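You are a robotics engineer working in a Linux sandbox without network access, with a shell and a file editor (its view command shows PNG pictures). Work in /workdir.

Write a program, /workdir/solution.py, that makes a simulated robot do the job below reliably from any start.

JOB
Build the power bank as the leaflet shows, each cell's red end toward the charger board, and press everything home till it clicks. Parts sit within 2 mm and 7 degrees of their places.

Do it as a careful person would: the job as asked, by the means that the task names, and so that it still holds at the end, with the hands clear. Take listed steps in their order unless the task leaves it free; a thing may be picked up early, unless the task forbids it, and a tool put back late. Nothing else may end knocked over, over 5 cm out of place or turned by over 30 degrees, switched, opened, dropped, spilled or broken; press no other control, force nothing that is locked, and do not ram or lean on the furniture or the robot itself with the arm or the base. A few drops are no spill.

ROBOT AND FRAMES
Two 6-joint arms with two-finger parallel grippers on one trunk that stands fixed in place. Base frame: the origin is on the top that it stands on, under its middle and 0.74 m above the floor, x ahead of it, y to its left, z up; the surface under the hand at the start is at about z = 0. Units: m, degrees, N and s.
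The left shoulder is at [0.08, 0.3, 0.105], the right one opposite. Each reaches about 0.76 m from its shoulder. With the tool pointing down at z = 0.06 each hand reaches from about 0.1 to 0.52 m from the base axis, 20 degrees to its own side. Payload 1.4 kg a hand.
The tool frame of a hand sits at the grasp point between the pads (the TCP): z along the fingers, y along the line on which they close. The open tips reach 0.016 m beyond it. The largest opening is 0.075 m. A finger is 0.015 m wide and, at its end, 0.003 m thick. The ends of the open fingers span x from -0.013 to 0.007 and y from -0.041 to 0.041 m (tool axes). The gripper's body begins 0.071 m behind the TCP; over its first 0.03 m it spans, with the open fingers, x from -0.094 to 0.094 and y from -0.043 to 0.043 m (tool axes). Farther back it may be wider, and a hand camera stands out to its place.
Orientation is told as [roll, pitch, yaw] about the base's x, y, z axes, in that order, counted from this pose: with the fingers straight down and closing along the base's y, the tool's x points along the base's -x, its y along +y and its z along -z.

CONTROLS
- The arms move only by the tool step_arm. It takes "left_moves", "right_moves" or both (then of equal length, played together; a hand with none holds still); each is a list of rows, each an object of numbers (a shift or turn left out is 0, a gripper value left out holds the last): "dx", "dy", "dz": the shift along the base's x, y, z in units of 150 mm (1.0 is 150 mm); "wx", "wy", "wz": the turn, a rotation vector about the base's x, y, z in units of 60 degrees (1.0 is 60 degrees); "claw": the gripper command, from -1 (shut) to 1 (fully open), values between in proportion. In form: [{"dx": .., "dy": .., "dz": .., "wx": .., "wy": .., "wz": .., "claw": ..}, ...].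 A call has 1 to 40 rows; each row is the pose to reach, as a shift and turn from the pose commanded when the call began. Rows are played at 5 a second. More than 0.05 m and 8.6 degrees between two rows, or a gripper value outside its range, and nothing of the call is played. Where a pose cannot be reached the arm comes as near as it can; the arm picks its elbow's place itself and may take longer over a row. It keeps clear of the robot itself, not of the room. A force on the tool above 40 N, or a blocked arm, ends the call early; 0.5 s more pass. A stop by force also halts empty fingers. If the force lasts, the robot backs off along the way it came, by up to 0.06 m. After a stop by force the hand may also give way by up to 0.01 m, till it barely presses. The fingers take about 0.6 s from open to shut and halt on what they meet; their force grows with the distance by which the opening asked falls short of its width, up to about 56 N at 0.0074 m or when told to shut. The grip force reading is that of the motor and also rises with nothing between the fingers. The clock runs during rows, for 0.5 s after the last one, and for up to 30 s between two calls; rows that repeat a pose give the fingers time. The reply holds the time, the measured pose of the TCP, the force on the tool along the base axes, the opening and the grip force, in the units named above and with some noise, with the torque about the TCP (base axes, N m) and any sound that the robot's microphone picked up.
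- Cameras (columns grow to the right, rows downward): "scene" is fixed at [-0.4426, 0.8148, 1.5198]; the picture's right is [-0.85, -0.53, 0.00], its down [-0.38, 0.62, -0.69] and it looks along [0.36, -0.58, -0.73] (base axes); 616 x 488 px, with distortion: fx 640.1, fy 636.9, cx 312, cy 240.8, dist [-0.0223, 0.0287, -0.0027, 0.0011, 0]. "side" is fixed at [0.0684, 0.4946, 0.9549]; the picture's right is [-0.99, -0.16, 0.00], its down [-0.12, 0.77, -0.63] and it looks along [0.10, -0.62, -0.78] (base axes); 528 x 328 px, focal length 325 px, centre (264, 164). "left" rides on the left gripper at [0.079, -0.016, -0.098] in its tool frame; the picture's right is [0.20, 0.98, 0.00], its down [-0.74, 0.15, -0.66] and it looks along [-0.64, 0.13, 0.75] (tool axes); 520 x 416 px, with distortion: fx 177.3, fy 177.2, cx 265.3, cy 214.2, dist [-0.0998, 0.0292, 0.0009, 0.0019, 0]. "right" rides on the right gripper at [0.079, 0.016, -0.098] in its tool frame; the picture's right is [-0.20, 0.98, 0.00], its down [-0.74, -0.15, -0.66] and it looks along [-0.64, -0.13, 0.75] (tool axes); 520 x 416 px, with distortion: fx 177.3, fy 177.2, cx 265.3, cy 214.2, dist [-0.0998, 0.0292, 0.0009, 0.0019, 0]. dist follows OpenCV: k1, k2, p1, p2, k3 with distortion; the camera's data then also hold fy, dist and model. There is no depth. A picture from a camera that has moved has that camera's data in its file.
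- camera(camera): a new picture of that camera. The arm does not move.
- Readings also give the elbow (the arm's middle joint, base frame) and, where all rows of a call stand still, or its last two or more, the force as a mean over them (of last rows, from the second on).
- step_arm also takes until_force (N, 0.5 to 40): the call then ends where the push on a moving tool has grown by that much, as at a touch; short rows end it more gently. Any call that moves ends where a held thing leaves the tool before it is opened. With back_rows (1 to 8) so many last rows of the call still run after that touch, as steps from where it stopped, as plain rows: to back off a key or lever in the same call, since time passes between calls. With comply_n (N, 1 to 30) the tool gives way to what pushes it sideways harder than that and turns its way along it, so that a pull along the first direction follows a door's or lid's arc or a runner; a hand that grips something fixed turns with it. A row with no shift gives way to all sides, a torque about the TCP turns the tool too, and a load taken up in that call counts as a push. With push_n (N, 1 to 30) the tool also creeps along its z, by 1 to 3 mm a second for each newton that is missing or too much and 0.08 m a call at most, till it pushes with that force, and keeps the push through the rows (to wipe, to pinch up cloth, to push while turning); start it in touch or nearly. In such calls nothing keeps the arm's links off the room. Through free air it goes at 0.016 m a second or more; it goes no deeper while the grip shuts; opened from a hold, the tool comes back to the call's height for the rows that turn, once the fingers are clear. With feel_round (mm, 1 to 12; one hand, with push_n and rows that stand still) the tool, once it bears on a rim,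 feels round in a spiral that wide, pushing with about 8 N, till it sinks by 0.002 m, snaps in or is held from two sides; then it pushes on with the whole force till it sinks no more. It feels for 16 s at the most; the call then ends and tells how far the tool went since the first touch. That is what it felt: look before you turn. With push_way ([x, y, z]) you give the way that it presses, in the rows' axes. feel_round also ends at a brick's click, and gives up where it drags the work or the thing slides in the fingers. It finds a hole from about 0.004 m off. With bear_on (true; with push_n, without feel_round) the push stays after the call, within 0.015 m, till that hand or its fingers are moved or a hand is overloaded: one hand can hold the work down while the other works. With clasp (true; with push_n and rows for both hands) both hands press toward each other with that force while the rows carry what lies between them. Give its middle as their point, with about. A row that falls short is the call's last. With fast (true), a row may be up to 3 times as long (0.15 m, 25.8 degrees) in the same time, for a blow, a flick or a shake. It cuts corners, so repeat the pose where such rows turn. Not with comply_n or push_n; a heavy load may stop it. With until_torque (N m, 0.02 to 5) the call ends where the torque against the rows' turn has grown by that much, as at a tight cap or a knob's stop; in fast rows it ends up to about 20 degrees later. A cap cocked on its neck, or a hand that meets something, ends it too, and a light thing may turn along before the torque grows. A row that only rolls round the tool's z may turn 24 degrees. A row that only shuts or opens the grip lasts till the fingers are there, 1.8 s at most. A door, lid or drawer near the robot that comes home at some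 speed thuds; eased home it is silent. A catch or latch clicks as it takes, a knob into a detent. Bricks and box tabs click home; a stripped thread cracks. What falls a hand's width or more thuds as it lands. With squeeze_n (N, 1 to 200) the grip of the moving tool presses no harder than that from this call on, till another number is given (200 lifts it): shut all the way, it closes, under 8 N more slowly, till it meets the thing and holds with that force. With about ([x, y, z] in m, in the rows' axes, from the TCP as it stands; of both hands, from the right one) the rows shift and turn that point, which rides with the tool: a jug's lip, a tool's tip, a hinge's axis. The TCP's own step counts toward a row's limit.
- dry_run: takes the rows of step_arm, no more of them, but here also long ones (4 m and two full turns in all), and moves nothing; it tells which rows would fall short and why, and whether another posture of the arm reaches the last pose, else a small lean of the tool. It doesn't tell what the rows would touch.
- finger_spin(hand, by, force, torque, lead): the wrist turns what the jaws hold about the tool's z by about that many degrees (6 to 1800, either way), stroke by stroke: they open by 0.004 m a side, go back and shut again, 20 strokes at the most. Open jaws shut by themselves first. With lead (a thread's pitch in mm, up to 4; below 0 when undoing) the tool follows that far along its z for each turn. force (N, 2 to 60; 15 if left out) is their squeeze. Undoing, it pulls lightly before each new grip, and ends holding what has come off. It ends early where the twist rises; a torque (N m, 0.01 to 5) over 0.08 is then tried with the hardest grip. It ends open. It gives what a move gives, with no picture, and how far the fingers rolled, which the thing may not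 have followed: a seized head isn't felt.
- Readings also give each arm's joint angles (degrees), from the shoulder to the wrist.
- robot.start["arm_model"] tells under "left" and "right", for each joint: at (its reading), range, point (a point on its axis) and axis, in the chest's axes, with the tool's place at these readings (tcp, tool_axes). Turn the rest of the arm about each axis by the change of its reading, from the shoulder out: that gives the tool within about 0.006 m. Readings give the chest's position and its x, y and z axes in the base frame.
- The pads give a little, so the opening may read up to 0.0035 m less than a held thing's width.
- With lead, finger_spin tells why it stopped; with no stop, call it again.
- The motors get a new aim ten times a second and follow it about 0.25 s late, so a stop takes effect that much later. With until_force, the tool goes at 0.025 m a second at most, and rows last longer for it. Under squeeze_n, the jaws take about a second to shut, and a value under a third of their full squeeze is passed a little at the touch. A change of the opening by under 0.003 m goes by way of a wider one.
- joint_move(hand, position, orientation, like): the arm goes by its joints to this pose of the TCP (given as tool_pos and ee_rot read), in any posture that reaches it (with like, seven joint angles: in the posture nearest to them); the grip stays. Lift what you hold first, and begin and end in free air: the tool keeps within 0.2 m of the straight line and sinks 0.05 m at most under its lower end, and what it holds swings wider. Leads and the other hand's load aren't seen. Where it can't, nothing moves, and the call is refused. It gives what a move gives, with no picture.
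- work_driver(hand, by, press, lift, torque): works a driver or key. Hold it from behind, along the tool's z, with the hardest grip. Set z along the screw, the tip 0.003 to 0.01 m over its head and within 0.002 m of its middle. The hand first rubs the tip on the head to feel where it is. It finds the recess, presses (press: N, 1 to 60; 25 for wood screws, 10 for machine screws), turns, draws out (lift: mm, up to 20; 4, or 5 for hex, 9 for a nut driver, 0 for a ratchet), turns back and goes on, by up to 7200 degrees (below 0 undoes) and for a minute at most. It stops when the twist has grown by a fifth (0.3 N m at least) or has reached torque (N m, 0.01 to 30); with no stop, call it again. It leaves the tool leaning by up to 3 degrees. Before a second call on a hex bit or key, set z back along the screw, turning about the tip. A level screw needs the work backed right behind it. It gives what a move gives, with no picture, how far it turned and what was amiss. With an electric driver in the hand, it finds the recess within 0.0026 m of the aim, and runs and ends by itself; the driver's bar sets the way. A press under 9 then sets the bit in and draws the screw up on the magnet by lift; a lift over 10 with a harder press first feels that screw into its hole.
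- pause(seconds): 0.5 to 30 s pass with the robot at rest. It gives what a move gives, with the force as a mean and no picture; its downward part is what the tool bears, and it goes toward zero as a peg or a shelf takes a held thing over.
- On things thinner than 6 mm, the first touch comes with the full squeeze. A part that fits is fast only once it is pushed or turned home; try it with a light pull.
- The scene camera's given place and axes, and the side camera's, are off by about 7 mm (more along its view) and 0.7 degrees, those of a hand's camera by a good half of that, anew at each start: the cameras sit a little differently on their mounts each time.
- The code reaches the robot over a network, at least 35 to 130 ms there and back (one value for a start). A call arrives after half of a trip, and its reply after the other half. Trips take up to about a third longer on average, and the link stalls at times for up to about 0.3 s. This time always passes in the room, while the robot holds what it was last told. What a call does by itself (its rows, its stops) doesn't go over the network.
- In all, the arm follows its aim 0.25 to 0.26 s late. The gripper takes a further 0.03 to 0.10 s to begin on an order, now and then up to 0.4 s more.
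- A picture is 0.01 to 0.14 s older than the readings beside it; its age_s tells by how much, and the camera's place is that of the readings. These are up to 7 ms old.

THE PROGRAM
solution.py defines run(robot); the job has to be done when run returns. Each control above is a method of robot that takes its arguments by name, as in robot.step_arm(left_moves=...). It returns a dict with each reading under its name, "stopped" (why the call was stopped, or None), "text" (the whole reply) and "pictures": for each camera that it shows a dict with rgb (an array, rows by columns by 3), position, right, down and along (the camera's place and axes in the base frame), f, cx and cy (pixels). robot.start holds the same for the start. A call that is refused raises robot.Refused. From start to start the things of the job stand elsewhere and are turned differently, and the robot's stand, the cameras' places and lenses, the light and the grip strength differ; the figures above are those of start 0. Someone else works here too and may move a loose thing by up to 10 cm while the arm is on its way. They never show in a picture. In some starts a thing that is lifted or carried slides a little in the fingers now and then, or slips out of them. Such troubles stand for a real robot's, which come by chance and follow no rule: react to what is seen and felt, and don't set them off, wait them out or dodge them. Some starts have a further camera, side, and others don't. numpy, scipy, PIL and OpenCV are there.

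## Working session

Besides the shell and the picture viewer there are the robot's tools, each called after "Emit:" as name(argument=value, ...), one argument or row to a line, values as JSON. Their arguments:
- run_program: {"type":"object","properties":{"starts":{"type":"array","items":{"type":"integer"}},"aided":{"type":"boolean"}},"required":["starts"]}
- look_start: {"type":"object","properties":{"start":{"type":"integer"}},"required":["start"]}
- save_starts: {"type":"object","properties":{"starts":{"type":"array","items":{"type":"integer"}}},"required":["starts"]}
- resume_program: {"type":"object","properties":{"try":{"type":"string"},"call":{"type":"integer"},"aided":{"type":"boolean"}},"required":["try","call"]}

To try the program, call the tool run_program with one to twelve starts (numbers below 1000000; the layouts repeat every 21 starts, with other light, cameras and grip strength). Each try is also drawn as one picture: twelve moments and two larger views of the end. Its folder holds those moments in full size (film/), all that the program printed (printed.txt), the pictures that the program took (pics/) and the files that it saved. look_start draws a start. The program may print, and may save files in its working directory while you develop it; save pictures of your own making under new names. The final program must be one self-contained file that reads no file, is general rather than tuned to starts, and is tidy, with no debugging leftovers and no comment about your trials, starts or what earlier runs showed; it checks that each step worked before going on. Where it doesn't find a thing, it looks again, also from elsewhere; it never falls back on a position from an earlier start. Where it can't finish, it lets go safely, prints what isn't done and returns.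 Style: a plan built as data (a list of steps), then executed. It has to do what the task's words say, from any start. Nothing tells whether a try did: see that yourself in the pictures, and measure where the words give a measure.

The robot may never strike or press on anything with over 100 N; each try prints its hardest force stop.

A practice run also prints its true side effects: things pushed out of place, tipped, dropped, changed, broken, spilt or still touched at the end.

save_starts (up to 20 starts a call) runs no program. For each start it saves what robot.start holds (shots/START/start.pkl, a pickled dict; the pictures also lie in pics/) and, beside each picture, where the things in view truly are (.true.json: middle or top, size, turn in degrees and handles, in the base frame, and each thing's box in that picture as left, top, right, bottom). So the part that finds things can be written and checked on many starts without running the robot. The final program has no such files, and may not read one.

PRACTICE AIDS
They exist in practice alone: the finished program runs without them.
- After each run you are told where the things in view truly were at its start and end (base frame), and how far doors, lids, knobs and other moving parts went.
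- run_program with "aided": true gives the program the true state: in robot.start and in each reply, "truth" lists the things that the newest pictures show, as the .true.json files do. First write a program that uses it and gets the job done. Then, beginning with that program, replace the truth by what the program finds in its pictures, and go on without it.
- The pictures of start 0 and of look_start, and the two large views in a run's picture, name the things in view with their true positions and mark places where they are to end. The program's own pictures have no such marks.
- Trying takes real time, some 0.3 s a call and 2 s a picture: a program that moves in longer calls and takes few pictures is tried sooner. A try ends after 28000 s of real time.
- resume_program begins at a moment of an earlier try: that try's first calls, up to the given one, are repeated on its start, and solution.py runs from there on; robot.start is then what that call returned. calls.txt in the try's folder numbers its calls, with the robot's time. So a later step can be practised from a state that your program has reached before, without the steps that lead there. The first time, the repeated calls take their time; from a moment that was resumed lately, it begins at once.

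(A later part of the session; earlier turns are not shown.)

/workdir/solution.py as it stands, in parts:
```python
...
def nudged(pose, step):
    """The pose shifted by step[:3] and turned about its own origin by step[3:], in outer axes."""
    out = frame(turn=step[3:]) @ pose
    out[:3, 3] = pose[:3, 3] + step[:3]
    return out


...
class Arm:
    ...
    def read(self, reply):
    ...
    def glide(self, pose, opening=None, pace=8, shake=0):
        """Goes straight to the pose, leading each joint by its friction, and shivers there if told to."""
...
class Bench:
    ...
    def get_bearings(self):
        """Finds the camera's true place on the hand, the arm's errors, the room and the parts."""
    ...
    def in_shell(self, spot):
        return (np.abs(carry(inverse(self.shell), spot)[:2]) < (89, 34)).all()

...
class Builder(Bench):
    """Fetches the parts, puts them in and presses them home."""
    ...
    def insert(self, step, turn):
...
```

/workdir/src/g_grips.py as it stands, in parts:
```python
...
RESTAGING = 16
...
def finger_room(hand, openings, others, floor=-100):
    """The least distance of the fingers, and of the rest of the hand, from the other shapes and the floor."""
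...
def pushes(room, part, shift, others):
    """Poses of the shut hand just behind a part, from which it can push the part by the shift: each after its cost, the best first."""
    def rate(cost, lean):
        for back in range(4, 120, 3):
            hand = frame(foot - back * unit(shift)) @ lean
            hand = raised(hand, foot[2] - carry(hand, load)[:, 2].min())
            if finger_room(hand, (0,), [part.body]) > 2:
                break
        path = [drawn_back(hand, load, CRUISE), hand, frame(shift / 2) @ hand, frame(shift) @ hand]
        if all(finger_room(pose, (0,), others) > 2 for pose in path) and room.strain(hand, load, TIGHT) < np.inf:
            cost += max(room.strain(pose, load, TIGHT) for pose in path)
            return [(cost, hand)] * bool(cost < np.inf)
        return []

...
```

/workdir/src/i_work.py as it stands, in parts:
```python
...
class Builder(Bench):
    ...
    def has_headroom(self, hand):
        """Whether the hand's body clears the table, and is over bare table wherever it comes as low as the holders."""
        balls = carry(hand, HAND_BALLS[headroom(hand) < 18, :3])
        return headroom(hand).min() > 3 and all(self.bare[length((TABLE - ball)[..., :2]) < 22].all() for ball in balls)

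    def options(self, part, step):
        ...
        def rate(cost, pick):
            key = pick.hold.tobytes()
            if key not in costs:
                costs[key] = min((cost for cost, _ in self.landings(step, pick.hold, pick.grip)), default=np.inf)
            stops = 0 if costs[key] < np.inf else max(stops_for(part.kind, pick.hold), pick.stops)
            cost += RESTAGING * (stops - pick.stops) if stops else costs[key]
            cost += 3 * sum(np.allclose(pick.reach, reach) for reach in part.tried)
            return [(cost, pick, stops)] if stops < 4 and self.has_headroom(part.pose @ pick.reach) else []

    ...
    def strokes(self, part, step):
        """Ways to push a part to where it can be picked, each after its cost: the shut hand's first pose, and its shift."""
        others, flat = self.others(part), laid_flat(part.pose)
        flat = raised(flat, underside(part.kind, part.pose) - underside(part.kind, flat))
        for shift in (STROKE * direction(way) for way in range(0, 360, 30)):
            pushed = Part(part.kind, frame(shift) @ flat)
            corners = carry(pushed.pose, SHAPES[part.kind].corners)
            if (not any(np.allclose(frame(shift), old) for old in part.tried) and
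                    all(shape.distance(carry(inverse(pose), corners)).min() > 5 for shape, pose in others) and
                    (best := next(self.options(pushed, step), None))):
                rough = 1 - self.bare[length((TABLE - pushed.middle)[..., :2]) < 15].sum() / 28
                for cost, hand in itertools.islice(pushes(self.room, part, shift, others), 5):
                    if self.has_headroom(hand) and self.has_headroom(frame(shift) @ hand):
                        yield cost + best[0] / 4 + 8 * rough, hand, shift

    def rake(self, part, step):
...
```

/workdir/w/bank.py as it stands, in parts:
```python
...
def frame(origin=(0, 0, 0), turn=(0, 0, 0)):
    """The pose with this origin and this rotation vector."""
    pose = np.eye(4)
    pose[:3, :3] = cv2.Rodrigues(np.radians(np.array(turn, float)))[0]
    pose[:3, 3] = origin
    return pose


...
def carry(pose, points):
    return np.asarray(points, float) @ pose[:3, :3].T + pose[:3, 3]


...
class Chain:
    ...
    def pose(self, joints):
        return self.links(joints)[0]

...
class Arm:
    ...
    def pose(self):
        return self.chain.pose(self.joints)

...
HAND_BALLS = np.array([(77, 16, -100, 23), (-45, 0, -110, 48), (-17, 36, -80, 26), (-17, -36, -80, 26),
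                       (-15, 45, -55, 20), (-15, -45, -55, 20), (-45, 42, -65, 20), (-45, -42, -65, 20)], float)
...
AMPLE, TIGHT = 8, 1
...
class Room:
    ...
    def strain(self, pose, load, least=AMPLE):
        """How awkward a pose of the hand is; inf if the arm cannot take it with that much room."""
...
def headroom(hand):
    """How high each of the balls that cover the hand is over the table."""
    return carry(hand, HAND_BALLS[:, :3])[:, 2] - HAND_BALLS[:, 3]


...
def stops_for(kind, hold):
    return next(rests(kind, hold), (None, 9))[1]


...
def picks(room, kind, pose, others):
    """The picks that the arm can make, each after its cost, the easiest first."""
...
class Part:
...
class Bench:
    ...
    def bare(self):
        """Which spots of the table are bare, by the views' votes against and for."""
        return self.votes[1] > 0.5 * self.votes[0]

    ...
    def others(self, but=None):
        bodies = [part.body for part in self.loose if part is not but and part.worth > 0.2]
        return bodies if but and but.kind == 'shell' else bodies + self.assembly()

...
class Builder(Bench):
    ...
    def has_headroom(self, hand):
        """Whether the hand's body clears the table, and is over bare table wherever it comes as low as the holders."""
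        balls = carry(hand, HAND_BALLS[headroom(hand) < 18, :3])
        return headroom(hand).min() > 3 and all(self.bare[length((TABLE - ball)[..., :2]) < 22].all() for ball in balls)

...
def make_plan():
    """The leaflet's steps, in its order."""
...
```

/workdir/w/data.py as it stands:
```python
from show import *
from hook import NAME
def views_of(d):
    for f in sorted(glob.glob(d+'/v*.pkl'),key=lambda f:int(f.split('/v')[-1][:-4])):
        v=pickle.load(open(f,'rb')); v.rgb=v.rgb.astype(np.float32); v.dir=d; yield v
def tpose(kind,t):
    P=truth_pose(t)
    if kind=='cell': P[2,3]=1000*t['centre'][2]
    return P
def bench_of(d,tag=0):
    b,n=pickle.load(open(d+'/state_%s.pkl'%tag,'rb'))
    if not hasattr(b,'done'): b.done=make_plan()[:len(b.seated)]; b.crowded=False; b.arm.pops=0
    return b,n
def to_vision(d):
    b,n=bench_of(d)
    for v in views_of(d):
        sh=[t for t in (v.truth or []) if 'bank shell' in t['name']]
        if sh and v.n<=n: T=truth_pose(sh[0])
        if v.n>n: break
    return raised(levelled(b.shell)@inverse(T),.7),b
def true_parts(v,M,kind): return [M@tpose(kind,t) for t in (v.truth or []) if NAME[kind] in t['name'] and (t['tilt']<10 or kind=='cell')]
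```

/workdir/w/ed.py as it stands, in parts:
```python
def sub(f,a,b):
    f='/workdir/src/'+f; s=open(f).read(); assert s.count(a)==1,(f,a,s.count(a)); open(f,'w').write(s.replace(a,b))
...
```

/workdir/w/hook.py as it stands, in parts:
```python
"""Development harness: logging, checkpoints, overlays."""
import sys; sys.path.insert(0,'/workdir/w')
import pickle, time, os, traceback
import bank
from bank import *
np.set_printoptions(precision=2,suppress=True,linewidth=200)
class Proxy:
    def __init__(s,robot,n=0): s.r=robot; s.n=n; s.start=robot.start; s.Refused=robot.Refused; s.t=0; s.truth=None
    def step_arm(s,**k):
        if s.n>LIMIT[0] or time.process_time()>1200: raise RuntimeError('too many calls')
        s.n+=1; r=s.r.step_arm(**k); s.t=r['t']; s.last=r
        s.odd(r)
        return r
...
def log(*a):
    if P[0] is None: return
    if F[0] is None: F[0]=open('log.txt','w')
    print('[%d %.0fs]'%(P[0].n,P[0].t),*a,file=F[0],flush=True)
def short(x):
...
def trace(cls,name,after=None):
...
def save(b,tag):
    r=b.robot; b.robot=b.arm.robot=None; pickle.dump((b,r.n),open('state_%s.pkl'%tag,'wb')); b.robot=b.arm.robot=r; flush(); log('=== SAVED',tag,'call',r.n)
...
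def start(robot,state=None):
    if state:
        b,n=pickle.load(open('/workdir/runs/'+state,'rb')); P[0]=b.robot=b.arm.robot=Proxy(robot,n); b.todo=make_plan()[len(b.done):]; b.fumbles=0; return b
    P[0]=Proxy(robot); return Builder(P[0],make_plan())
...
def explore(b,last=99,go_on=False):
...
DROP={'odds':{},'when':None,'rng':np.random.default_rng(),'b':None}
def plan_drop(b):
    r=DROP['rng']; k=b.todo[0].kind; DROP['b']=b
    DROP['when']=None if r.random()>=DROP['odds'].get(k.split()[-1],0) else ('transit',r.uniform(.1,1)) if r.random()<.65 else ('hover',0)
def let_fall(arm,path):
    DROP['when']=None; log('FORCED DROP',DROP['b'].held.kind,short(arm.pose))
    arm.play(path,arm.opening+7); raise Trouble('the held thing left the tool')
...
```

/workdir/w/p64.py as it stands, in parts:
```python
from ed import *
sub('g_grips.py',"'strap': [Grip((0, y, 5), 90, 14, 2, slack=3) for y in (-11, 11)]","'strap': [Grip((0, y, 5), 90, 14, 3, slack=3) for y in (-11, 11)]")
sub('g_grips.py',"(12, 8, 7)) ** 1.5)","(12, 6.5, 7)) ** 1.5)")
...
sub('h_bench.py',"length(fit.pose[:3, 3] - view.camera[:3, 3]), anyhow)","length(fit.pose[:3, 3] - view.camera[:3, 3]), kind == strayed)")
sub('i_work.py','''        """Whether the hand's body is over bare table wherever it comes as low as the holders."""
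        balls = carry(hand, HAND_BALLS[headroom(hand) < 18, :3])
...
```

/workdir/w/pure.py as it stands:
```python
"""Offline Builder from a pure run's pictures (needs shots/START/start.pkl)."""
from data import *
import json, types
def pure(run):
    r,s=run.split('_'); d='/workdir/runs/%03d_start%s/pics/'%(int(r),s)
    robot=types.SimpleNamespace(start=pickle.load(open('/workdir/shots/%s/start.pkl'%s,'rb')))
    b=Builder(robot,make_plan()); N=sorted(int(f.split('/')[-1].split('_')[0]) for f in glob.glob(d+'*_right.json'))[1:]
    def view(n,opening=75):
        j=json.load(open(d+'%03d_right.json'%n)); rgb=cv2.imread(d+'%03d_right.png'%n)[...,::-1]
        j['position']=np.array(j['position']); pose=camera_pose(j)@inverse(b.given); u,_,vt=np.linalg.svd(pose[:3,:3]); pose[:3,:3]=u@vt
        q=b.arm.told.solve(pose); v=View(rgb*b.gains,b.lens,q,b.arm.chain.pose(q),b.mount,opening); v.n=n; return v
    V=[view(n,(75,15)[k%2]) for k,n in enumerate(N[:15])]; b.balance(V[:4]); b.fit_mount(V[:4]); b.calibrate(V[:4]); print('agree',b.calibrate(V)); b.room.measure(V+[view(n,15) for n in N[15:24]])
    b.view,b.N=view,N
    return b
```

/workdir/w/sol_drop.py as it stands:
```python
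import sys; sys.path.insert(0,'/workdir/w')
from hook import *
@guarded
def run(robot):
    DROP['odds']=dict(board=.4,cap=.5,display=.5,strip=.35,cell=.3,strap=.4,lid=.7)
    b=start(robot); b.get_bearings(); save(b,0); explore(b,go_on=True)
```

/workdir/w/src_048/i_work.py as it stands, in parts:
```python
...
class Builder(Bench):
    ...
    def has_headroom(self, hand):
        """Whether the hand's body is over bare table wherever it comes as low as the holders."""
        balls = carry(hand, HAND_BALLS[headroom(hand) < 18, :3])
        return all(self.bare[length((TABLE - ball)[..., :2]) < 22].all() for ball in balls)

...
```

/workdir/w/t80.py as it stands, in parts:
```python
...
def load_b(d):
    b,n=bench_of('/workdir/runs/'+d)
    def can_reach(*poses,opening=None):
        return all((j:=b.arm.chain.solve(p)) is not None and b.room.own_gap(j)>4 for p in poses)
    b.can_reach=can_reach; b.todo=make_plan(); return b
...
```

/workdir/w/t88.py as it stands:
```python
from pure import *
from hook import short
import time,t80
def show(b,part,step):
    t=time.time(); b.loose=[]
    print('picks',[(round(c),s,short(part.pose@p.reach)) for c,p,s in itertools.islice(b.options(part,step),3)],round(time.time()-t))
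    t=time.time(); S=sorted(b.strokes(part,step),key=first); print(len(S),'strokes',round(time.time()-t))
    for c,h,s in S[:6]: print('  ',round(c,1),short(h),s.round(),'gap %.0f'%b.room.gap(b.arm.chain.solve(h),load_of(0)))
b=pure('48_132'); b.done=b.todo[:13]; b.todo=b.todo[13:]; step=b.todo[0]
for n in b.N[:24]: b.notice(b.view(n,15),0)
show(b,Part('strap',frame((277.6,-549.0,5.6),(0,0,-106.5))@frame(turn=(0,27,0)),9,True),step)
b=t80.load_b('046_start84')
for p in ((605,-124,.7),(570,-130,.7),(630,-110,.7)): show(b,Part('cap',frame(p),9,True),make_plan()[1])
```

```bash
cd /workdir/w; cat > t89.py <<'E'
from t80 import *
from hook import short
b=load_b('046_start84'); b.loose=[]; step=make_plan()[1]
for p in ((605,-124,.7),(570,-130,.7)):
    part=Part('cap',frame(p),9,True); t=time.time()
    for c,k in itertools.islice(picks(b.room,'cap',part.pose,b.others(part)),8):
        H=part.pose@k.reach
        print(round(c,1),short(H),headroom(H).round(),b.has_headroom(H),stops_for('cap',k.hold),carry(H,HAND_BALLS[headroom(H)<18,:3]).round().tolist())
    print(time.time()-t)
img=np.repeat(b.bare.T[::-1,:,None]*np.uint8(200),3,2); cv2.imwrite('a.png',cv2.resize(img,None,fx=4,fy=4,interpolation=0))
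E
python t89.py
```

```text
28.6 P(606.5,-125.5,9.5 h-45.0 t44.0) [112.   9.  29.  29.  19.  19.   5.   5.] False 1 [[530.0, -49.0, 57.0], [522.0, -100.0, 25.0], [581.0, -41.0, 25.0]]
51.6 P(605.9,-124.9,9.2 h-45.0 t42.0) [112.  13.  31.  31.  20.  20.   7.   7.] False 1 [[530.0, -49.0, 61.0], [522.0, -100.0, 27.0], [581.0, -41.0, 27.0]]
7.821422100067139
7.14000678062439
```

```bash
cd /workdir/w; cat > p65.py <<'E'
from ed import *
sub('i_work.py','''            return [(cost, pick, stops)] if stops < 4 and self.has_headroom(part.pose @ pick.reach) else []''',
'''            hand = part.pose @ pick.reach
            return [(cost + 2 * RESTAGING * (not self.has_headroom(hand)), pick, stops)] if stops < 4 and headroom(hand).min() > 3 else []''')
sub('i_work.py','''        """Whether the hand's body clears the table, and is over bare table wherever it comes as low as the holders."""
        balls = carry(hand, HAND_BALLS[headroom(hand) < 18, :3])
        return headroom(hand).min() > 3 and all(''','''        """Whether the hand's body is over bare table wherever it comes as low as the holders."""
        balls = carry(hand, HAND_BALLS[headroom(hand) < 18, :3])
        return all(''')
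sub('i_work.py','''                for cost, hand in itertools.islice(pushes(self.room, part, shift, others), 5):
                    if self.has_headroom(hand) and self.has_headroom(frame(shift) @ hand):
                        yield cost + best[0] / 4 + 8 * rough, hand, shift
''','''                for cost, hand in itertools.islice(pushes(self.room, part, shift, others), 5):
                    yield cost + best[0] / 4 + 8 * rough + 20 * (not self.has_headroom(hand)), hand, shift
''')
sub('g_grips.py',"        if all(finger_room(pose, (0,), others) > 2 for pose in path) and room.strain(hand, load, TIGHT) < np.inf:","        if headroom(hand).min() > 3 and all(finger_room(pose, (0,), others) > 2 for pose in path):")
E
python p65.py; cd ..; sh w/mk.sh; cd w; python t88.py
```

```text
agree 10
picks [] 1
60 strokes 30
   4.4 P(277.2,-572.3,6.1 h180.0 t15.0) [ 0. 40.  0.] gap 22
   4.4 P(267.7,-566.8,7.9 h152.0 t21.2) [20. 35.  0.] gap 25
   4.8 P(277.2,-569.3,7.9 h-178.0 t21.2) [ 0. 40.  0.] gap 26
   4.9 P(269.2,-564.2,6.1 h165.0 t15.0) [20. 35.  0.] gap 25
   5.0 P(277.2,-566.3,7.9 h167.0 t21.2) [ 0. 40.  0.] gap 29
   5.1 P(267.7,-566.8,7.9 h137.0 t21.2) [20. 35.  0.] gap 23
picks [(63, 0, 'P(606.5,-125.5,9.5 h-45.0 t44.0)'), (84, 1, 'P(605.9,-124.9,9.2 h-45.0 t42.0)')] 8
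1 strokes 102
   58.3 P(624.0,-124.0,8.5 h-45.0 t44.0) [-40.   0.   0.] gap 6
picks [] 7
0 strokes 90
picks [] 8
1 strokes 109
   55.2 P(652.0,-110.0,8.4 h-141.4 t42.4) [-40.   0.   0.] gap 5
```

```bash
cd /workdir/w; python - <<'E'
s=open('hook.py').read()
s=s.replace("""else ('transit',r.uniform(.1,1)) if r.random()<.65 else ('hover',0)
""","""else ('lift',0) if r.random()<.3 else ('transit',r.uniform(.1,1)) if r.random()<.65 else ('hover',0)
    DROP['rake']=r.random()<DROP['odds'].get('rake',0) and k in ('cap','display','cell','strap') 
""")
s+='''
_pick_up=Builder.pick_up
def pick_up(s,part,pick):
    _pick_up(s,part,pick); w=DROP['when']
    if w and w[0]=='lift' and part.kind!='shell':
        s.arm.glide(nudged(s.arm.pose,np.r_[DROP['rng'].normal(0,5,2),DROP['rng'].uniform(0,15),0,0,0])); let_fall(s.arm,[s.arm.goal]*3)
Builder.pick_up=pick_up
trace(Builder,'rake')
_options=Builder.options
def options(s,part,step):
    if DROP.get('rake') and part in s.loose and not s.in_shell(part.middle):
        DROP['rake']=False; log('FORCED RAKE',short(part)); return iter(())
    return _options(s,part,step)
Builder.options=options
'''
s=s.replace("time.process_time()>1200","time.process_time()>1600")
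open('hook.py','w').write(s)
open('sol_drop.py','w').write('''import sys; sys.path.insert(0,'/workdir/w')
from hook import *
@guarded
def run(robot):
    DROP['odds']=dict(board=.25,cap=.35,display=.35,strip=.15,cell=.1,strap=.3,lid=.35,rake=.06)
    b=start(robot); b.get_bearings(); save(b,0); explore(b,go_on=True)
''')
E
cat sum.py; cp sol_drop.py ../solution.py
```

```text
import sys,re,glob
run=int(sys.argv[1])
for f in sorted(glob.glob('/workdir/runs/%03d_start*/log.txt'%run),key=lambda f:int(f.split('start')[1].split('/')[0])):
    st=f.split('start')[1].split('/')[0]
    if sys.argv[2:] and st not in sys.argv[2:]: continue
    out=[];notes=[];k=0;last='';n=0
    for l in open(f):
        m=re.match(r'\[(\d+) (\d+)s\] *(.*)',l)
        if not m:
            if 'Error' in l: notes.append(l.strip()[:120])
            continue
        n,t,r=m.groups()
        if r.startswith('MISHAP'): notes.append('%s:%s'%(n,re.sub(r'stopped in row \d+ \(right hand\): ','STOP ',r[7:])[:44]))
        if r.startswith('examine'): notes.append(n+':examine')
        if r.startswith('put_down'): notes.append(n+':put_down')
        if r.startswith('locate') and '-> None' in r: notes.append(n+':gone')
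        if r.startswith('find_shell') : notes.append(n+':find_shell')
        if 'pop' in r and 'heard' in r: notes.append(n+':POP')
        if r.startswith('STEP FAILED'): notes.append('FAILED')
        if r.startswith('STATE') or r.startswith('still'):
            k+=1
            if notes: out.append('  %d %s: %s'%(k,' '.join(r.split()[1:3]),'; '.join(notes)[:int(__import__('os').environ.get('W',330))]))
            notes=[]; last=r if 'shell [' in r else last
    print('== start',st,'steps',k,'calls',n,'sim',t); print('\n'.join(out+(['  ..'+'; '.join(notes)[:400]] if notes else [])))
```

Emit:
run_program(
  starts=[126,131,132,136,211,213,214,217,219,223,226,230],
  aided=true,
)

```text
start 126: the program ran to its end; ended at 1801 s after 1060 calls; force stops 0; side effects: none; picture: runs/050_start126/film.png
truly, at the start (base frame, m): white bank shell middle [0.074, -0.51, 0.012], turned -72.0 degrees; red contact strip middle [0.348, -0.13, 0.014], turned 0.0 degrees; yellow contact strip middle [0.394, -0.13, 0.014], turned 0.0 degrees; black contact strip middle [0.44, -0.13, 0.014], turned 0.0 degrees; charger board middle [0.262, -0.105, 0.018], turned -90.0 degrees; level display middle [0.151, -0.166, 0.008], turned -163.0 degrees; blue button cap middle [0.545, -0.113, 0.008], turned -172.0 degrees; round green cell middle [0.27, -0.403, 0.009], turned 147.0 degrees; round green cell middle [0.206, -0.309, 0.009], turned 144.0 degrees; round green cell middle [0.383, -0.472, 0.014], turned 108.0 degrees; round green cell middle [0.276, -0.266, 0.009], turned -79.0 degrees; round green cell middle [0.189, -0.379, 0.009], turned 141.0 degrees; round green cell middle [0.504, -0.622, 0.009], turned 11.0 degrees; orange cell strap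 middle [0.2, -0.623, 0.013], turned -89.0 degrees; orange cell strap middle [0.3, -0.621, 0.013], turned -89.0 degrees; blue bank lid middle [0.394, -0.313, 0.019], turned -89.0 degrees
truly, at the end (base frame, m): white bank shell middle [0.075, -0.527, 0.012], turned -13.0 degrees; red contact strip middle [0.021, -0.515, 0.012], turned 167.0 degrees; yellow contact strip middle [0.089, -0.531, 0.012], turned 167.0 degrees; charger board middle [0.004, -0.51, 0.013], turned -13.0 degrees; blue button cap middle [0.006, -0.523, 0.02], turned -33.0 degrees; round green cell middle [0.06, -0.501, 0.013], turned -14.0 degrees; round green cell middle [0.118, -0.56, 0.013], turned -13.0 degrees; round green cell middle [0.055, -0.523, 0.013], turned -13.0 degrees; round green cell middle [0.123, -0.539, 0.013], turned -13.0 degrees; round green cell middle [0.05, -0.544, 0.013], turned -13.0 degrees; round green cell middle [0.128, -0.517, 0.013], turned -13.0 degrees; blue bank lid middle [0.075, -0.527, 0.024], turned -14.0 degrees; teal back cover middle [0.42, 0.24, 0.018], turned -90.0 degrees; blue parts rest middle [0.42, 0.24, 0.01], turned -90.0 degrees; open handset middle [0.29, 0.24, 0.014], turned -90.0 degrees; blue parts rest middle [0.34, 0.425, 0.007], turned -90.0 degrees
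button cap: the held thing left the tool
middle cell of the second row: the held thing left the tool
calls 1060 sim 1800 real 1922 cpu 201

start 131: the program ran to its end; ended at 3800 s after 2571 calls; force stops 0; side effects: none; picture: runs/050_start131/film.png
truly, at the start (base frame, m): white bank shell middle [0.293, -0.294, 0.012], turned -91.0 degrees; red contact strip middle [0.385, -0.104, 0.014], turned 11.0 degrees; yellow contact strip middle [0.43, -0.095, 0.014], turned 11.0 degrees; black contact strip middle [0.475, -0.086, 0.014], turned 11.0 degrees; charger board middle [0.296, -0.096, 0.018], turned -79.0 degrees; level display middle [0.138, -0.313, 0.008], turned -127.0 degrees; blue button cap middle [0.483, -0.305, 0.008], turned 37.0 degrees; round green cell middle [0.192, -0.414, 0.009], turned 164.0 degrees; round green cell middle [0.383, -0.485, 0.014], turned -81.0 degrees; round green cell middle [0.095, -0.458, 0.009], turned 130.0 degrees; round green cell middle [0.179, -0.251, 0.009], turned -123.0 degrees; round green cell middle [0.27, -0.7, 0.009], turned -165.0 degrees; round green cell middle [0.479, -0.605, 0.009], turned 91.0 degrees; orange cell strap middle [0.17, -0.617, 0.013], turned -101.0 degrees; orange cell strap middle [0.268, -0.635, 0.013], turned -101.0 degrees; blue bank lid middle [0.407, -0.325, 0.019], turned -98.0 degrees
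truly, at the end (base frame, m): white bank shell middle [0.288, -0.29, 0.012], turned -88.0 degrees; red contact strip middle [0.286, -0.234, 0.012], turned 92.0 degrees; yellow contact strip middle [0.289, -0.304, 0.012], turned -88.0 degrees; black contact strip middle [0.292, -0.374, 0.012], turned -88.0 degrees; charger board middle [0.285, -0.216, 0.013], turned -88.0 degrees; level display middle [0.288, -0.216, 0.017], turned -87.0 degrees; blue button cap middle [0.274, -0.222, 0.02], turned -40.0 degrees; round green cell middle [0.309, -0.268, 0.013], turned -88.0 degrees; round green cell middle [0.265, -0.27, 0.013], turned -88.0 degrees; round green cell middle [0.29, -0.339, 0.013], turned -88.0 degrees; round green cell middle [0.312, -0.338, 0.013], turned -88.0 degrees; orange cell strap middle [0.288, -0.341, 0.025], turned 88.0 degrees; blue bank lid middle [0.288, -0.29, 0.027], turned -87.0 degrees; teal back cover middle [0.42, 0.24, 0.018], turned -90.0 degrees; blue parts rest middle [0.42, 0.24, 0.01], turned -90.0 degrees; open handset middle [0.29, 0.24, 0.014], turned -90.0 degrees
button cap: the held thing left the tool
red strip: the held thing left the tool
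first strap: the held thing left the tool
second strap: the held thing left the tool
lid: the lid has fallen onto a seat
calls 2571 sim 3800 real 3696 cpu 495

start 132: the program ran to its end; ended at 1855 s after 1181 calls; force stops 0; side effects: none; picture: runs/050_start132/film.png
truly, at the start (base frame, m): white bank shell middle [0.241, -0.18, 0.012], turned -157.0 degrees; red contact strip middle [0.348, -0.03, 0.014], turned 0.0 degrees; yellow contact strip middle [0.394, -0.03, 0.014], turned 0.0 degrees; black contact strip middle [0.44, -0.03, 0.014], turned 0.0 degrees; charger board middle [0.262, -0.005, 0.018], turned -90.0 degrees; level display middle [0.185, -0.275, 0.008], turned -110.0 degrees; blue button cap middle [0.168, 0.02, 0.008], turned -20.0 degrees; round green cell middle [0.23, -0.316, 0.009], turned 7.0 degrees; round green cell middle [0.265, -0.276, 0.009], turned -175.0 degrees; round green cell middle [0.378, -0.584, 0.009], turned 136.0 degrees; round green cell middle [0.287, -0.411, 0.016], turned -73.0 degrees; round green cell middle [0.4, -0.41, 0.014], turned 90.0 degrees; round green cell middle [0.5, -0.466, 0.009], turned 52.0 degrees; orange cell strap middle [0.182, -0.525, 0.013], turned -99.0 degrees; orange cell strap middle [0.281, -0.54, 0.013], turned -99.0 degrees; blue bank lid middle [0.405, -0.207, 0.019], turned -92.0 degrees
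truly, at the end (base frame, m): white bank shell middle [0.222, -0.165, 0.012], turned 150.0 degrees; red contact strip middle [0.271, -0.193, 0.012], turned -30.0 degrees; yellow contact strip middle [0.21, -0.158, 0.012], turned 151.0 degrees; black contact strip middle [0.149, -0.123, 0.012], turned -30.0 degrees; charger board middle [0.286, -0.202, 0.013], turned 150.0 degrees; level display middle [0.285, -0.204, 0.017], turned -31.0 degrees; round green cell middle [0.241, -0.175, 0.013], turned 150.0 degrees; round green cell middle [0.252, -0.156, 0.013], turned 150.0 degrees; round green cell middle [0.18, -0.141, 0.013], turned 150.0 degrees; round green cell middle [0.23, -0.195, 0.013], turned 150.0 degrees; orange cell strap middle [0.241, -0.175, 0.021], turned -31.0 degrees; orange cell strap middle [0.18, -0.141, 0.021], turned -30.0 degrees; blue bank lid middle [0.222, -0.165, 0.024], turned 150.0 degrees; teal back cover middle [0.42, 0.34, 0.018], turned -90.0 degrees; blue parts rest middle [0.42, 0.34, 0.01], turned -90.0 degrees; coin motor middle [0.42, 0.185, 0.015], turned -90.0 degrees
yellow strip: the held thing left the tool
yellow strip: the yellow strip has moved
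yellow strip: the yellow strip cannot be turned to suit its seat
right cell of the first row: the held thing left the tool
right cell of the first row: stopped in row 8 (right hand): the held thing left the tool; the commanded pose is now the measured one
right cell of the first row: the cell has fallen onto a seat
middle cell of the second row: the held thing left the tool
second strap: the held thing left the tool
calls 1181 sim 1855 real 2033 cpu 304

start 136: the program ran to its end; ended at 1913 s after 1190 calls; force stops 0; side effects: none; picture: runs/050_start136/film.png
truly, at the start (base frame, m): white bank shell middle [0.272, -0.325, 0.012], turned -98.0 degrees; red contact strip middle [0.348, -0.13, 0.014], turned 0.0 degrees; yellow contact strip middle [0.394, -0.13, 0.014], turned 0.0 degrees; black contact strip middle [0.44, -0.13, 0.014], turned 0.0 degrees; charger board middle [0.262, -0.105, 0.018], turned -90.0 degrees; level display middle [0.133, -0.277, 0.008], turned -156.0 degrees; blue button cap middle [0.411, -0.05, 0.008], turned -76.0 degrees; round green cell middle [0.177, -0.408, 0.009], turned 60.0 degrees; round green cell middle [0.112, -0.582, 0.009], turned -13.0 degrees; round green cell middle [0.284, -0.207, 0.009], turned 1.0 degrees; round green cell middle [0.474, -0.639, 0.009], turned 179.0 degrees; round green cell middle [0.272, -0.505, 0.015], turned -136.0 degrees; round green cell middle [0.485, -0.329, 0.009], turned -111.0 degrees; orange cell strap middle [0.269, -0.676, 0.013], turned -67.0 degrees; orange cell strap middle [0.361, -0.636, 0.013], turned -67.0 degrees; blue bank lid middle [0.402, -0.313, 0.019], turned -90.0 degrees
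truly, at the end (base frame, m): white bank shell middle [0.274, -0.317, 0.012], turned -97.0 degrees; red contact strip middle [0.281, -0.261, 0.012], turned -97.0 degrees; yellow contact strip middle [0.272, -0.33, 0.012], turned -97.0 degrees; black contact strip middle [0.263, -0.4, 0.012], turned -97.0 degrees; charger board middle [0.283, -0.244, 0.013], turned -98.0 degrees; level display middle [0.286, -0.244, 0.017], turned 82.0 degrees; blue button cap middle [0.271, -0.248, 0.02], turned -75.0 degrees; round green cell middle [0.277, -0.296, 0.013], turned -97.0 degrees; round green cell middle [0.255, -0.293, 0.013], turned -97.0 degrees; round green cell middle [0.246, -0.362, 0.013], turned -97.0 degrees; round green cell middle [0.268, -0.365, 0.013], turned -97.0 degrees; round green cell middle [0.289, -0.368, 0.013], turned -97.0 degrees; blue bank lid middle [0.274, -0.317, 0.024], turned -97.0 degrees; teal back cover middle [0.42, 0.24, 0.018], turned -90.0 degrees; blue parts rest middle [0.42, 0.24, 0.01], turned -90.0 degrees; open handset middle [0.29, 0.24, 0.014], turned -90.0 degrees
display: the held thing left the tool
display: the display cannot be turned to suit its seat
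red strip: the held thing left the tool
right cell of the first row: the held thing left the tool
second strap: the held thing left the tool
calls 1190 sim 1913 real 2208 cpu 430

start 211: the program ran to its end; ended at 1845 s after 1176 calls; force stops 0; side effects: none; picture: runs/050_start211/film.png
truly, at the start (base frame, m): white bank shell middle [0.216, -0.326, 0.012], turned -2.0 degrees; red contact strip middle [0.348, -0.13, 0.014], turned 0.0 degrees; yellow contact strip middle [0.394, -0.13, 0.014], turned 0.0 degrees; black contact strip middle [0.44, -0.13, 0.014], turned 0.0 degrees; charger board middle [0.262, -0.105, 0.018], turned -90.0 degrees; level display middle [0.323, -0.06, 0.008], turned -97.0 degrees; round green cell middle [0.093, -0.445, 0.009], turned 35.0 degrees; round green cell middle [0.334, -0.675, 0.009], turned 170.0 degrees; round green cell middle [0.19, -0.415, 0.009], turned -48.0 degrees; round green cell middle [0.396, -0.519, 0.014], turned 27.0 degrees; round green cell middle [0.459, -0.478, 0.014], turned 165.0 degrees; round green cell middle [0.493, -0.558, 0.009], turned -94.0 degrees; orange cell strap middle [0.313, -0.614, 0.013], turned -92.0 degrees; orange cell strap middle [0.413, -0.618, 0.013], turned -92.0 degrees; blue bank lid middle [0.405, -0.315, 0.019], turned -98.0 degrees; teal back cover middle [0.42, 0.24, 0.018], turned -90.0 degrees
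truly, at the end (base frame, m): white bank shell middle [0.115, -0.546, 0.012], turned -120.0 degrees; red contact strip middle [0.143, -0.498, 0.012], turned -121.0 degrees; yellow contact strip middle [0.108, -0.558, 0.012], turned -120.0 degrees; black contact strip middle [0.072, -0.619, 0.012], turned -120.0 degrees; charger board middle [0.152, -0.483, 0.013], turned -120.0 degrees; level display middle [0.154, -0.485, 0.017], turned -120.0 degrees; round green cell middle [0.09, -0.589, 0.013], turned -120.0 degrees; round green cell middle [0.144, -0.539, 0.013], turned -120.0 degrees; round green cell middle [0.106, -0.517, 0.013], turned -120.0 degrees; round green cell middle [0.109, -0.6, 0.013], turned -121.0 degrees; round green cell middle [0.071, -0.577, 0.013], turned -120.0 degrees; orange cell strap middle [0.09, -0.589, 0.021], turned -121.0 degrees; orange cell strap middle [0.125, -0.528, 0.021], turned -120.0 degrees; blue bank lid middle [0.114, -0.546, 0.025], turned -121.0 degrees; teal back cover middle [0.42, 0.24, 0.018], turned -90.0 degrees; blue parts rest middle [0.42, 0.24, 0.01], turned -90.0 degrees
charger board: the held thing left the tool
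button cap: the held thing left the tool
lid: the held thing left the tool
lid: the lid lies too close to the shell
calls 1176 sim 1845 real 1976 cpu 227

start 213: the program ran to its end; ended at 2880 s after 1895 calls; force stops 0; side effects: none; picture: runs/050_start213/film.png
truly, at the start (base frame, m): white bank shell middle [0.277, -0.269, 0.012], turned -93.0 degrees; red contact strip middle [0.372, -0.088, 0.014], turned -3.0 degrees; yellow contact strip middle [0.418, -0.09, 0.014], turned -3.0 degrees; black contact strip middle [0.464, -0.092, 0.014], turned -3.0 degrees; charger board middle [0.287, -0.058, 0.018], turned -93.0 degrees; level display middle [0.171, -0.196, 0.008], turned -69.0 degrees; round green cell middle [0.094, -0.557, 0.009], turned 144.0 degrees; round green cell middle [0.13, -0.381, 0.009], turned 90.0 degrees; round green cell middle [0.353, -0.549, 0.014], turned -155.0 degrees; round green cell middle [0.416, -0.503, 0.014], turned -7.0 degrees; round green cell middle [0.188, -0.672, 0.009], turned 12.0 degrees; round green cell middle [0.435, -0.622, 0.009], turned 137.0 degrees; orange cell strap middle [0.257, -0.611, 0.013], turned -93.0 degrees; orange cell strap middle [0.357, -0.616, 0.013], turned -93.0 degrees; blue bank lid middle [0.413, -0.32, 0.019], turned -83.0 degrees; teal back cover middle [0.42, 0.24, 0.018], turned -90.0 degrees
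truly, at the end (base frame, m): white bank shell middle [0.287, -0.265, 0.012], turned -89.0 degrees; red contact strip middle [0.286, -0.209, 0.012], turned -89.0 degrees; yellow contact strip middle [0.287, -0.279, 0.012], turned -89.0 degrees; black contact strip middle [0.287, -0.348, 0.012], turned -90.0 degrees; charger board middle [0.286, -0.191, 0.013], turned -90.0 degrees; level display middle [0.289, -0.191, 0.017], turned -90.0 degrees; blue button cap middle [0.275, -0.197, 0.02], turned 22.0 degrees; round green cell middle [0.265, -0.314, 0.013], turned -89.0 degrees; round green cell middle [0.287, -0.244, 0.013], turned -90.0 degrees; round green cell middle [0.287, -0.314, 0.013], turned -90.0 degrees; round green cell middle [0.265, -0.244, 0.013], turned -89.0 degrees; round green cell middle [0.309, -0.314, 0.013], turned -89.0 degrees; round green cell middle [0.309, -0.244, 0.013], turned -89.0 degrees; orange cell strap middle [0.284, -0.317, 0.025], turned -95.0 degrees; orange cell strap middle [0.287, -0.244, 0.021], turned -90.0 degrees; blue bank lid middle [0.001, -0.544, 0.003], turned 89.0 degrees
display: the held thing left the tool
middle cell of the second row: the held thing left the tool
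second strap: the held thing left the tool
second strap: the grip on the strap failed
second strap: stopped in row 5 (right hand): the held thing left the tool; the commanded pose is now the measured one
second strap: stopped in row 3 (right hand): the held thing left the tool; the commanded pose is now the measured one
second strap: stopped in row 4 (right hand): the held thing left the tool; the commanded pose is now the measured one
second strap: stopped in row 4 (right hand): the held thing left the tool; the commanded pose is now the measured one
second strap: the strap has fallen onto a seat
second strap: the grip on the strap failed
second strap: the grip on the strap failed
lid: the held thing left the tool
lid: the lid does not go in
lid: the lid does not go in
lid: the lid does not go in
lid: the lid does not go in
lid: the lid does not go in
lid: the lid does not go in
calls 1895 sim 2880 real 2923 cpu 442

start 214: the program ran to its end; ended at 1479 s after 965 calls; force stops 0; side effects: none; picture: runs/050_start214/film.png
truly, at the start (base frame, m): white bank shell middle [0.28, -0.32, 0.012], turned -90.0 degrees; red contact strip middle [0.32, -0.115, 0.014], turned -3.0 degrees; yellow contact strip middle [0.366, -0.117, 0.014], turned -3.0 degrees; black contact strip middle [0.412, -0.12, 0.014], turned -3.0 degrees; charger board middle [0.236, -0.086, 0.018], turned -93.0 degrees; level display middle [0.145, -0.237, 0.008], turned -154.0 degrees; blue button cap middle [0.37, -0.459, 0.013], turned -122.0 degrees; round green cell middle [0.346, -0.541, 0.014], turned -59.0 degrees; round green cell middle [0.15, -0.597, 0.009], turned -33.0 degrees; round green cell middle [0.139, -0.423, 0.009], turned -158.0 degrees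; round green cell middle [0.142, -0.504, 0.009], turned -101.0 degrees; round green cell middle [0.456, -0.628, 0.009], turned 88.0 degrees; round green cell middle [0.426, -0.537, 0.014], turned 130.0 degrees; orange cell strap middle [0.271, -0.62, 0.013], turned -93.0 degrees; orange cell strap middle [0.371, -0.626, 0.013], turned -93.0 degrees; blue bank lid middle [0.373, -0.343, 0.019], turned -91.0 degrees
truly, at the end (base frame, m): white bank shell middle [0.279, -0.311, 0.012], turned -89.0 degrees; charger board middle [0.278, -0.238, 0.013], turned -89.0 degrees; level display middle [0.281, -0.238, 0.017], turned 91.0 degrees; blue button cap middle [0.267, -0.243, 0.02], turned -28.0 degrees; round green cell middle [0.279, -0.29, 0.013], turned -89.0 degrees; round green cell middle [0.301, -0.29, 0.013], turned -89.0 degrees; round green cell middle [0.28, -0.36, 0.013], turned -89.0 degrees; round green cell middle [0.257, -0.291, 0.013], turned -89.0 degrees; round green cell middle [0.302, -0.36, 0.013], turned -89.0 degrees; round green cell middle [0.258, -0.361, 0.013], turned -89.0 degrees; orange cell strap middle [0.28, -0.36, 0.021], turned -90.0 degrees; blue bank lid middle [0.279, -0.311, 0.024], turned -89.0 degrees; teal back cover middle [0.42, 0.24, 0.018], turned -90.0 degrees; blue parts rest middle [0.42, 0.24, 0.01], turned -90.0 degrees; open handset middle [0.29, 0.24, 0.014], turned -90.0 degrees; blue parts rest middle [0.34, 0.425, 0.007], turned -90.0 degrees
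display: the display has fallen onto a seat
left cell of the first row: the held thing left the tool
lid: the held thing left the tool
calls 965 sim 1479 real 1615 cpu 160

start 217: the program ran to its end; ended at 1620 s after 1055 calls; force stops 0; side effects: none; picture: runs/050_start217/film.png
truly, at the start (base frame, m): white bank shell middle [0.248, -0.208, 0.012], turned 88.0 degrees; red contact strip middle [0.385, -0.02, 0.014], turned 8.0 degrees; yellow contact strip middle [0.43, -0.013, 0.014], turned 8.0 degrees; black contact strip middle [0.476, -0.007, 0.014], turned 8.0 degrees; charger board middle [0.296, -0.007, 0.018], turned -82.0 degrees; level display middle [0.087, -0.16, 0.008], turned -175.0 degrees; blue button cap middle [0.417, -0.348, 0.004], turned -4.0 degrees; round green cell middle [0.133, -0.229, 0.009], turned 94.0 degrees; round green cell middle [0.151, -0.39, 0.009], turned -132.0 degrees; round green cell middle [0.133, -0.478, 0.009], turned -15.0 degrees; round green cell middle [0.274, -0.323, 0.009], turned -38.0 degrees; round green cell middle [0.497, -0.189, 0.009], turned 91.0 degrees; round green cell middle [0.505, -0.422, 0.009], turned 122.0 degrees; orange cell strap middle [0.313, -0.562, 0.013], turned -81.0 degrees; orange cell strap middle [0.412, -0.547, 0.013], turned -81.0 degrees; blue bank lid middle [0.397, -0.222, 0.019], turned -91.0 degrees
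truly, at the end (base frame, m): white bank shell middle [0.243, -0.204, 0.012], turned 88.0 degrees; red contact strip middle [0.241, -0.259, 0.012], turned -92.0 degrees; yellow contact strip middle [0.243, -0.19, 0.012], turned -92.0 degrees; black contact strip middle [0.245, -0.12, 0.012], turned -92.0 degrees; charger board middle [0.241, -0.277, 0.013], turned 88.0 degrees; level display middle [0.238, -0.277, 0.017], turned 88.0 degrees; blue button cap middle [0.253, -0.272, 0.02], turned 0.0 degrees; round green cell middle [0.264, -0.225, 0.013], turned 88.0 degrees; round green cell middle [0.22, -0.224, 0.013], turned 88.0 degrees; round green cell middle [0.266, -0.155, 0.013], turned 88.0 degrees; round green cell middle [0.242, -0.225, 0.013], turned 88.0 degrees; round green cell middle [0.222, -0.154, 0.013], turned 88.0 degrees; orange cell strap middle [0.242, -0.225, 0.021], turned -91.0 degrees; orange cell strap middle [0.244, -0.155, 0.021], turned -92.0 degrees; blue bank lid middle [0.243, -0.204, 0.024], turned 88.0 degrees; teal back cover middle [0.42, 0.34, 0.018], turned -90.0 degrees
button cap: the cap has moved
middle cell of the first row: the held thing left the tool
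middle cell of the first row: the grip on the cell failed
middle cell of the first row: the cell has fallen onto a seat
lid: stopped in row 5 (right hand): the held thing left the tool; the commanded pose is now the measured one
calls 1055 sim 1619 real 1755 cpu 177

start 219: the program ran to its end; ended at 408 s after 334 calls; force stops 0; side effects: none; picture: runs/050_start219/film.png
truly, at the start (base frame, m): white bank shell middle [0.242, -0.303, 0.012], turned -4.0 degrees; red contact strip middle [0.348, -0.13, 0.014], turned 0.0 degrees; yellow contact strip middle [0.394, -0.13, 0.014], turned 0.0 degrees; black contact strip middle [0.44, -0.13, 0.014], turned 0.0 degrees; charger board middle [0.262, -0.105, 0.018], turned -90.0 degrees; blue button cap middle [0.35, -0.056, 0.008], turned 86.0 degrees; round green cell middle [0.412, -0.689, 0.009], turned -64.0 degrees; round green cell middle [0.248, -0.232, 0.009], turned -12.0 degrees; round green cell middle [0.117, -0.453, 0.009], turned 20.0 degrees; round green cell middle [0.272, -0.385, 0.009], turned 23.0 degrees; round green cell middle [0.241, -0.418, 0.009], turned -158.0 degrees; round green cell middle [0.322, -0.692, 0.009], turned -158.0 degrees; orange cell strap middle [0.309, -0.612, 0.013], turned -87.0 degrees; orange cell strap middle [0.408, -0.606, 0.013], turned -87.0 degrees; blue bank lid middle [0.413, -0.348, 0.019], turned -89.0 degrees; teal back cover middle [0.42, 0.24, 0.018], turned -90.0 degrees
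truly, at the end (base frame, m): white bank shell middle [0.248, -0.35, 0.02], turned 10.0 degrees; red contact strip middle [0.348, -0.13, 0.014], turned 0.0 degrees; yellow contact strip middle [0.394, -0.13, 0.014], turned 0.0 degrees; black contact strip middle [0.44, -0.13, 0.014], turned 0.0 degrees; charger board middle [0.07, -0.531, 0.004], turned 178.0 degrees; blue button cap middle [0.35, -0.056, 0.008], turned 86.0 degrees; round green cell middle [0.412, -0.689, 0.009], turned -64.0 degrees; round green cell middle [0.248, -0.232, 0.009], turned -12.0 degrees; round green cell middle [0.117, -0.453, 0.009], turned 20.0 degrees; round green cell middle [0.272, -0.385, 0.009], turned 22.0 degrees; round green cell middle [0.241, -0.418, 0.009], turned -158.0 degrees; round green cell middle [0.322, -0.692, 0.009], turned -158.0 degrees; orange cell strap middle [0.309, -0.612, 0.013], turned -87.0 degrees; orange cell strap middle [0.408, -0.606, 0.013], turned -87.0 degrees; blue bank lid middle [0.413, -0.348, 0.019], turned -89.0 degrees; teal back cover middle [0.42, 0.24, 0.018], turned -90.0 degrees
charger board: stopped in row 11 (right hand): the held thing left the tool; the commanded pose is now the measured one
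charger board: the shell is nowhere to be seen
charger board: the shell is nowhere to be seen
charger board: the shell is nowhere to be seen
calls 334 sim 408 real 535 cpu 42

start 223: the program ran to its end; ended at 1712 s after 1110 calls; force stops 0; side effects: none; picture: runs/050_start223/film.png
truly, at the start (base frame, m): white bank shell middle [0.283, -0.328, 0.012], turned -91.0 degrees; red contact strip middle [0.295, -0.105, 0.014], turned -3.0 degrees; yellow contact strip middle [0.341, -0.108, 0.014], turned -3.0 degrees; black contact strip middle [0.387, -0.11, 0.014], turned -3.0 degrees; charger board middle [0.21, -0.076, 0.018], turned -93.0 degrees; level display middle [0.467, -0.174, 0.008], turned -168.0 degrees; blue button cap middle [0.269, -0.064, 0.013], turned 83.0 degrees; round green cell middle [0.191, -0.313, 0.009], turned 24.0 degrees; round green cell middle [0.237, -0.47, 0.014], turned 33.0 degrees; round green cell middle [0.208, -0.688, 0.009], turned -17.0 degrees; round green cell middle [0.481, -0.649, 0.009], turned 89.0 degrees; round green cell middle [0.353, -0.692, 0.009], turned 98.0 degrees; round green cell middle [0.29, -0.663, 0.009], turned -175.0 degrees; orange cell strap middle [0.254, -0.604, 0.013], turned -89.0 degrees; orange cell strap middle [0.354, -0.602, 0.013], turned -89.0 degrees; blue bank lid middle [0.393, -0.314, 0.019], turned -80.0 degrees
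truly, at the end (base frame, m): white bank shell middle [0.284, -0.318, 0.012], turned -90.0 degrees; red contact strip middle [0.284, -0.262, 0.012], turned -90.0 degrees; yellow contact strip middle [0.283, -0.332, 0.012], turned -89.0 degrees; black contact strip middle [0.283, -0.402, 0.012], turned -90.0 degrees; charger board middle [0.284, -0.244, 0.013], turned -90.0 degrees; level display middle [0.287, -0.244, 0.017], turned 90.0 degrees; blue button cap middle [0.273, -0.25, 0.02], turned 155.0 degrees; round green cell middle [0.262, -0.297, 0.013], turned -90.0 degrees; round green cell middle [0.284, -0.297, 0.013], turned -90.0 degrees; round green cell middle [0.262, -0.367, 0.013], turned -90.0 degrees; round green cell middle [0.306, -0.367, 0.013], turned -90.0 degrees; round green cell middle [0.284, -0.367, 0.013], turned -90.0 degrees; round green cell middle [0.306, -0.297, 0.013], turned -90.0 degrees; orange cell strap middle [0.284, -0.297, 0.021], turned -90.0 degrees; orange cell strap middle [0.284, -0.367, 0.021], turned -91.0 degrees; blue bank lid middle [0.284, -0.318, 0.024], turned -90.0 degrees
charger board: the held thing left the tool
display: the held thing left the tool
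first strap: the held thing left the tool
second strap: the held thing left the tool
lid: the held thing left the tool
lid: the lid has fallen onto a seat
calls 1110 sim 1712 real 1873 cpu 236

start 226: the program ran to its end; ended at 1326 s after 919 calls; force stops 0; side effects: none; picture: runs/050_start226/film.png
truly, at the start (base frame, m): white bank shell middle [0.24, -0.282, 0.012], turned 0.0 degrees; red contact strip middle [0.32, -0.114, 0.014], turned -13.0 degrees; yellow contact strip middle [0.365, -0.124, 0.014], turned -13.0 degrees; black contact strip middle [0.41, -0.134, 0.014], turned -13.0 degrees; charger board middle [0.242, -0.07, 0.018], turned -103.0 degrees; level display middle [0.169, -0.466, 0.008], turned -97.0 degrees; blue button cap middle [0.27, -0.373, 0.008], turned -59.0 degrees; round green cell middle [0.236, -0.545, 0.014], turned 73.0 degrees; round green cell middle [0.127, -0.68, 0.009], turned -12.0 degrees; round green cell middle [0.303, -0.379, 0.009], turned -87.0 degrees; round green cell middle [0.482, -0.343, 0.009], turned 82.0 degrees; round green cell middle [0.515, -0.638, 0.009], turned -139.0 degrees; round green cell middle [0.114, -0.518, 0.009], turned 163.0 degrees; orange cell strap middle [0.246, -0.679, 0.013], turned -75.0 degrees; orange cell strap middle [0.342, -0.653, 0.013], turned -75.0 degrees; blue bank lid middle [0.404, -0.316, 0.019], turned -90.0 degrees
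truly, at the end (base frame, m): white bank shell middle [0.241, -0.291, 0.012], turned 60.0 degrees; red contact strip middle [0.213, -0.34, 0.012], turned -120.0 degrees; yellow contact strip middle [0.248, -0.279, 0.012], turned -120.0 degrees; charger board middle [0.204, -0.355, 0.013], turned 60.0 degrees; level display middle [0.201, -0.353, 0.017], turned -120.0 degrees; blue button cap middle [0.217, -0.356, 0.02], turned -35.0 degrees; round green cell middle [0.249, -0.32, 0.013], turned 60.0 degrees; round green cell middle [0.266, -0.249, 0.013], turned 59.0 degrees; round green cell middle [0.285, -0.26, 0.013], turned 60.0 degrees; round green cell middle [0.211, -0.298, 0.013], turned 59.0 degrees; round green cell middle [0.247, -0.238, 0.013], turned 60.0 degrees; round green cell middle [0.23, -0.309, 0.013], turned 60.0 degrees; orange cell strap middle [0.23, -0.309, 0.021], turned -120.0 degrees; orange cell strap middle [0.266, -0.249, 0.021], turned -120.0 degrees; blue bank lid middle [0.241, -0.291, 0.024], turned 60.0 degrees; teal back cover middle [0.42, 0.24, 0.018], turned -90.0 degrees
button cap: the held thing left the tool
black strip: stopped in row 11 (right hand): the held thing left the tool; the commanded pose is now the measured one
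middle cell of the first row: the held thing left the tool
middle cell of the second row: the held thing left the tool
calls 919 sim 1326 real 1407 cpu 118

start 230: the program ran to its end; ended at 2061 s after 1292 calls; force stops 0; side effects: none; picture: runs/050_start230/film.png
truly, at the start (base frame, m): white bank shell middle [0.211, -0.249, 0.012], turned 106.0 degrees; red contact strip middle [0.293, -0.031, 0.014], turned 1.0 degrees; yellow contact strip middle [0.339, -0.03, 0.014], turned 1.0 degrees; black contact strip middle [0.385, -0.029, 0.014], turned 1.0 degrees; charger board middle [0.207, -0.007, 0.018], turned -89.0 degrees; level display middle [0.472, -0.052, 0.008], turned 118.0 degrees; blue button cap middle [0.366, -0.342, 0.008], turned 69.0 degrees; round green cell middle [0.502, -0.497, 0.009], turned 105.0 degrees; round green cell middle [0.232, -0.431, 0.014], turned 178.0 degrees; round green cell middle [0.11, -0.501, 0.009], turned 83.0 degrees; round green cell middle [0.336, -0.593, 0.009], turned 132.0 degrees; round green cell middle [0.309, -0.306, 0.009], turned -66.0 degrees; round green cell middle [0.478, -0.302, 0.009], turned 107.0 degrees; orange cell strap middle [0.237, -0.519, 0.013], turned -92.0 degrees; orange cell strap middle [0.337, -0.522, 0.013], turned -92.0 degrees; blue bank lid middle [0.4, -0.226, 0.019], turned -92.0 degrees
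truly, at the end (base frame, m): white bank shell middle [0.227, -0.22, 0.012], turned 90.0 degrees; red contact strip middle [0.227, -0.276, 0.012], turned -90.0 degrees; yellow contact strip middle [0.227, -0.206, 0.012], turned -90.0 degrees; black contact strip middle [0.227, -0.136, 0.012], turned -90.0 degrees; charger board middle [0.227, -0.293, 0.013], turned 90.0 degrees; level display middle [0.224, -0.293, 0.017], turned 89.0 degrees; blue button cap middle [0.238, -0.288, 0.02], turned 120.0 degrees; round green cell middle [0.249, -0.171, 0.013], turned 90.0 degrees; round green cell middle [0.249, -0.241, 0.013], turned 90.0 degrees; round green cell middle [0.205, -0.171, 0.013], turned 90.0 degrees; round green cell middle [0.227, -0.171, 0.013], turned 90.0 degrees; round green cell middle [0.227, -0.241, 0.013], turned 89.0 degrees; round green cell middle [0.205, -0.241, 0.013], turned 90.0 degrees; orange cell strap middle [0.227, -0.171, 0.021], turned -91.0 degrees; blue bank lid middle [0.227, -0.22, 0.024], turned 90.0 degrees; teal back cover middle [0.42, 0.34, 0.018], turned -90.0 degrees
charger board: the held thing left the tool
display: the display has moved
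red strip: the held thing left the tool
middle cell of the second row: the held thing left the tool
first strap: the held thing left the tool
second strap: the held thing left the tool
lid: stopped in row 6 (right hand): the held thing left the tool; the commanded pose is now the measured one
calls 1292 sim 2061 real 2237 cpu 364
```

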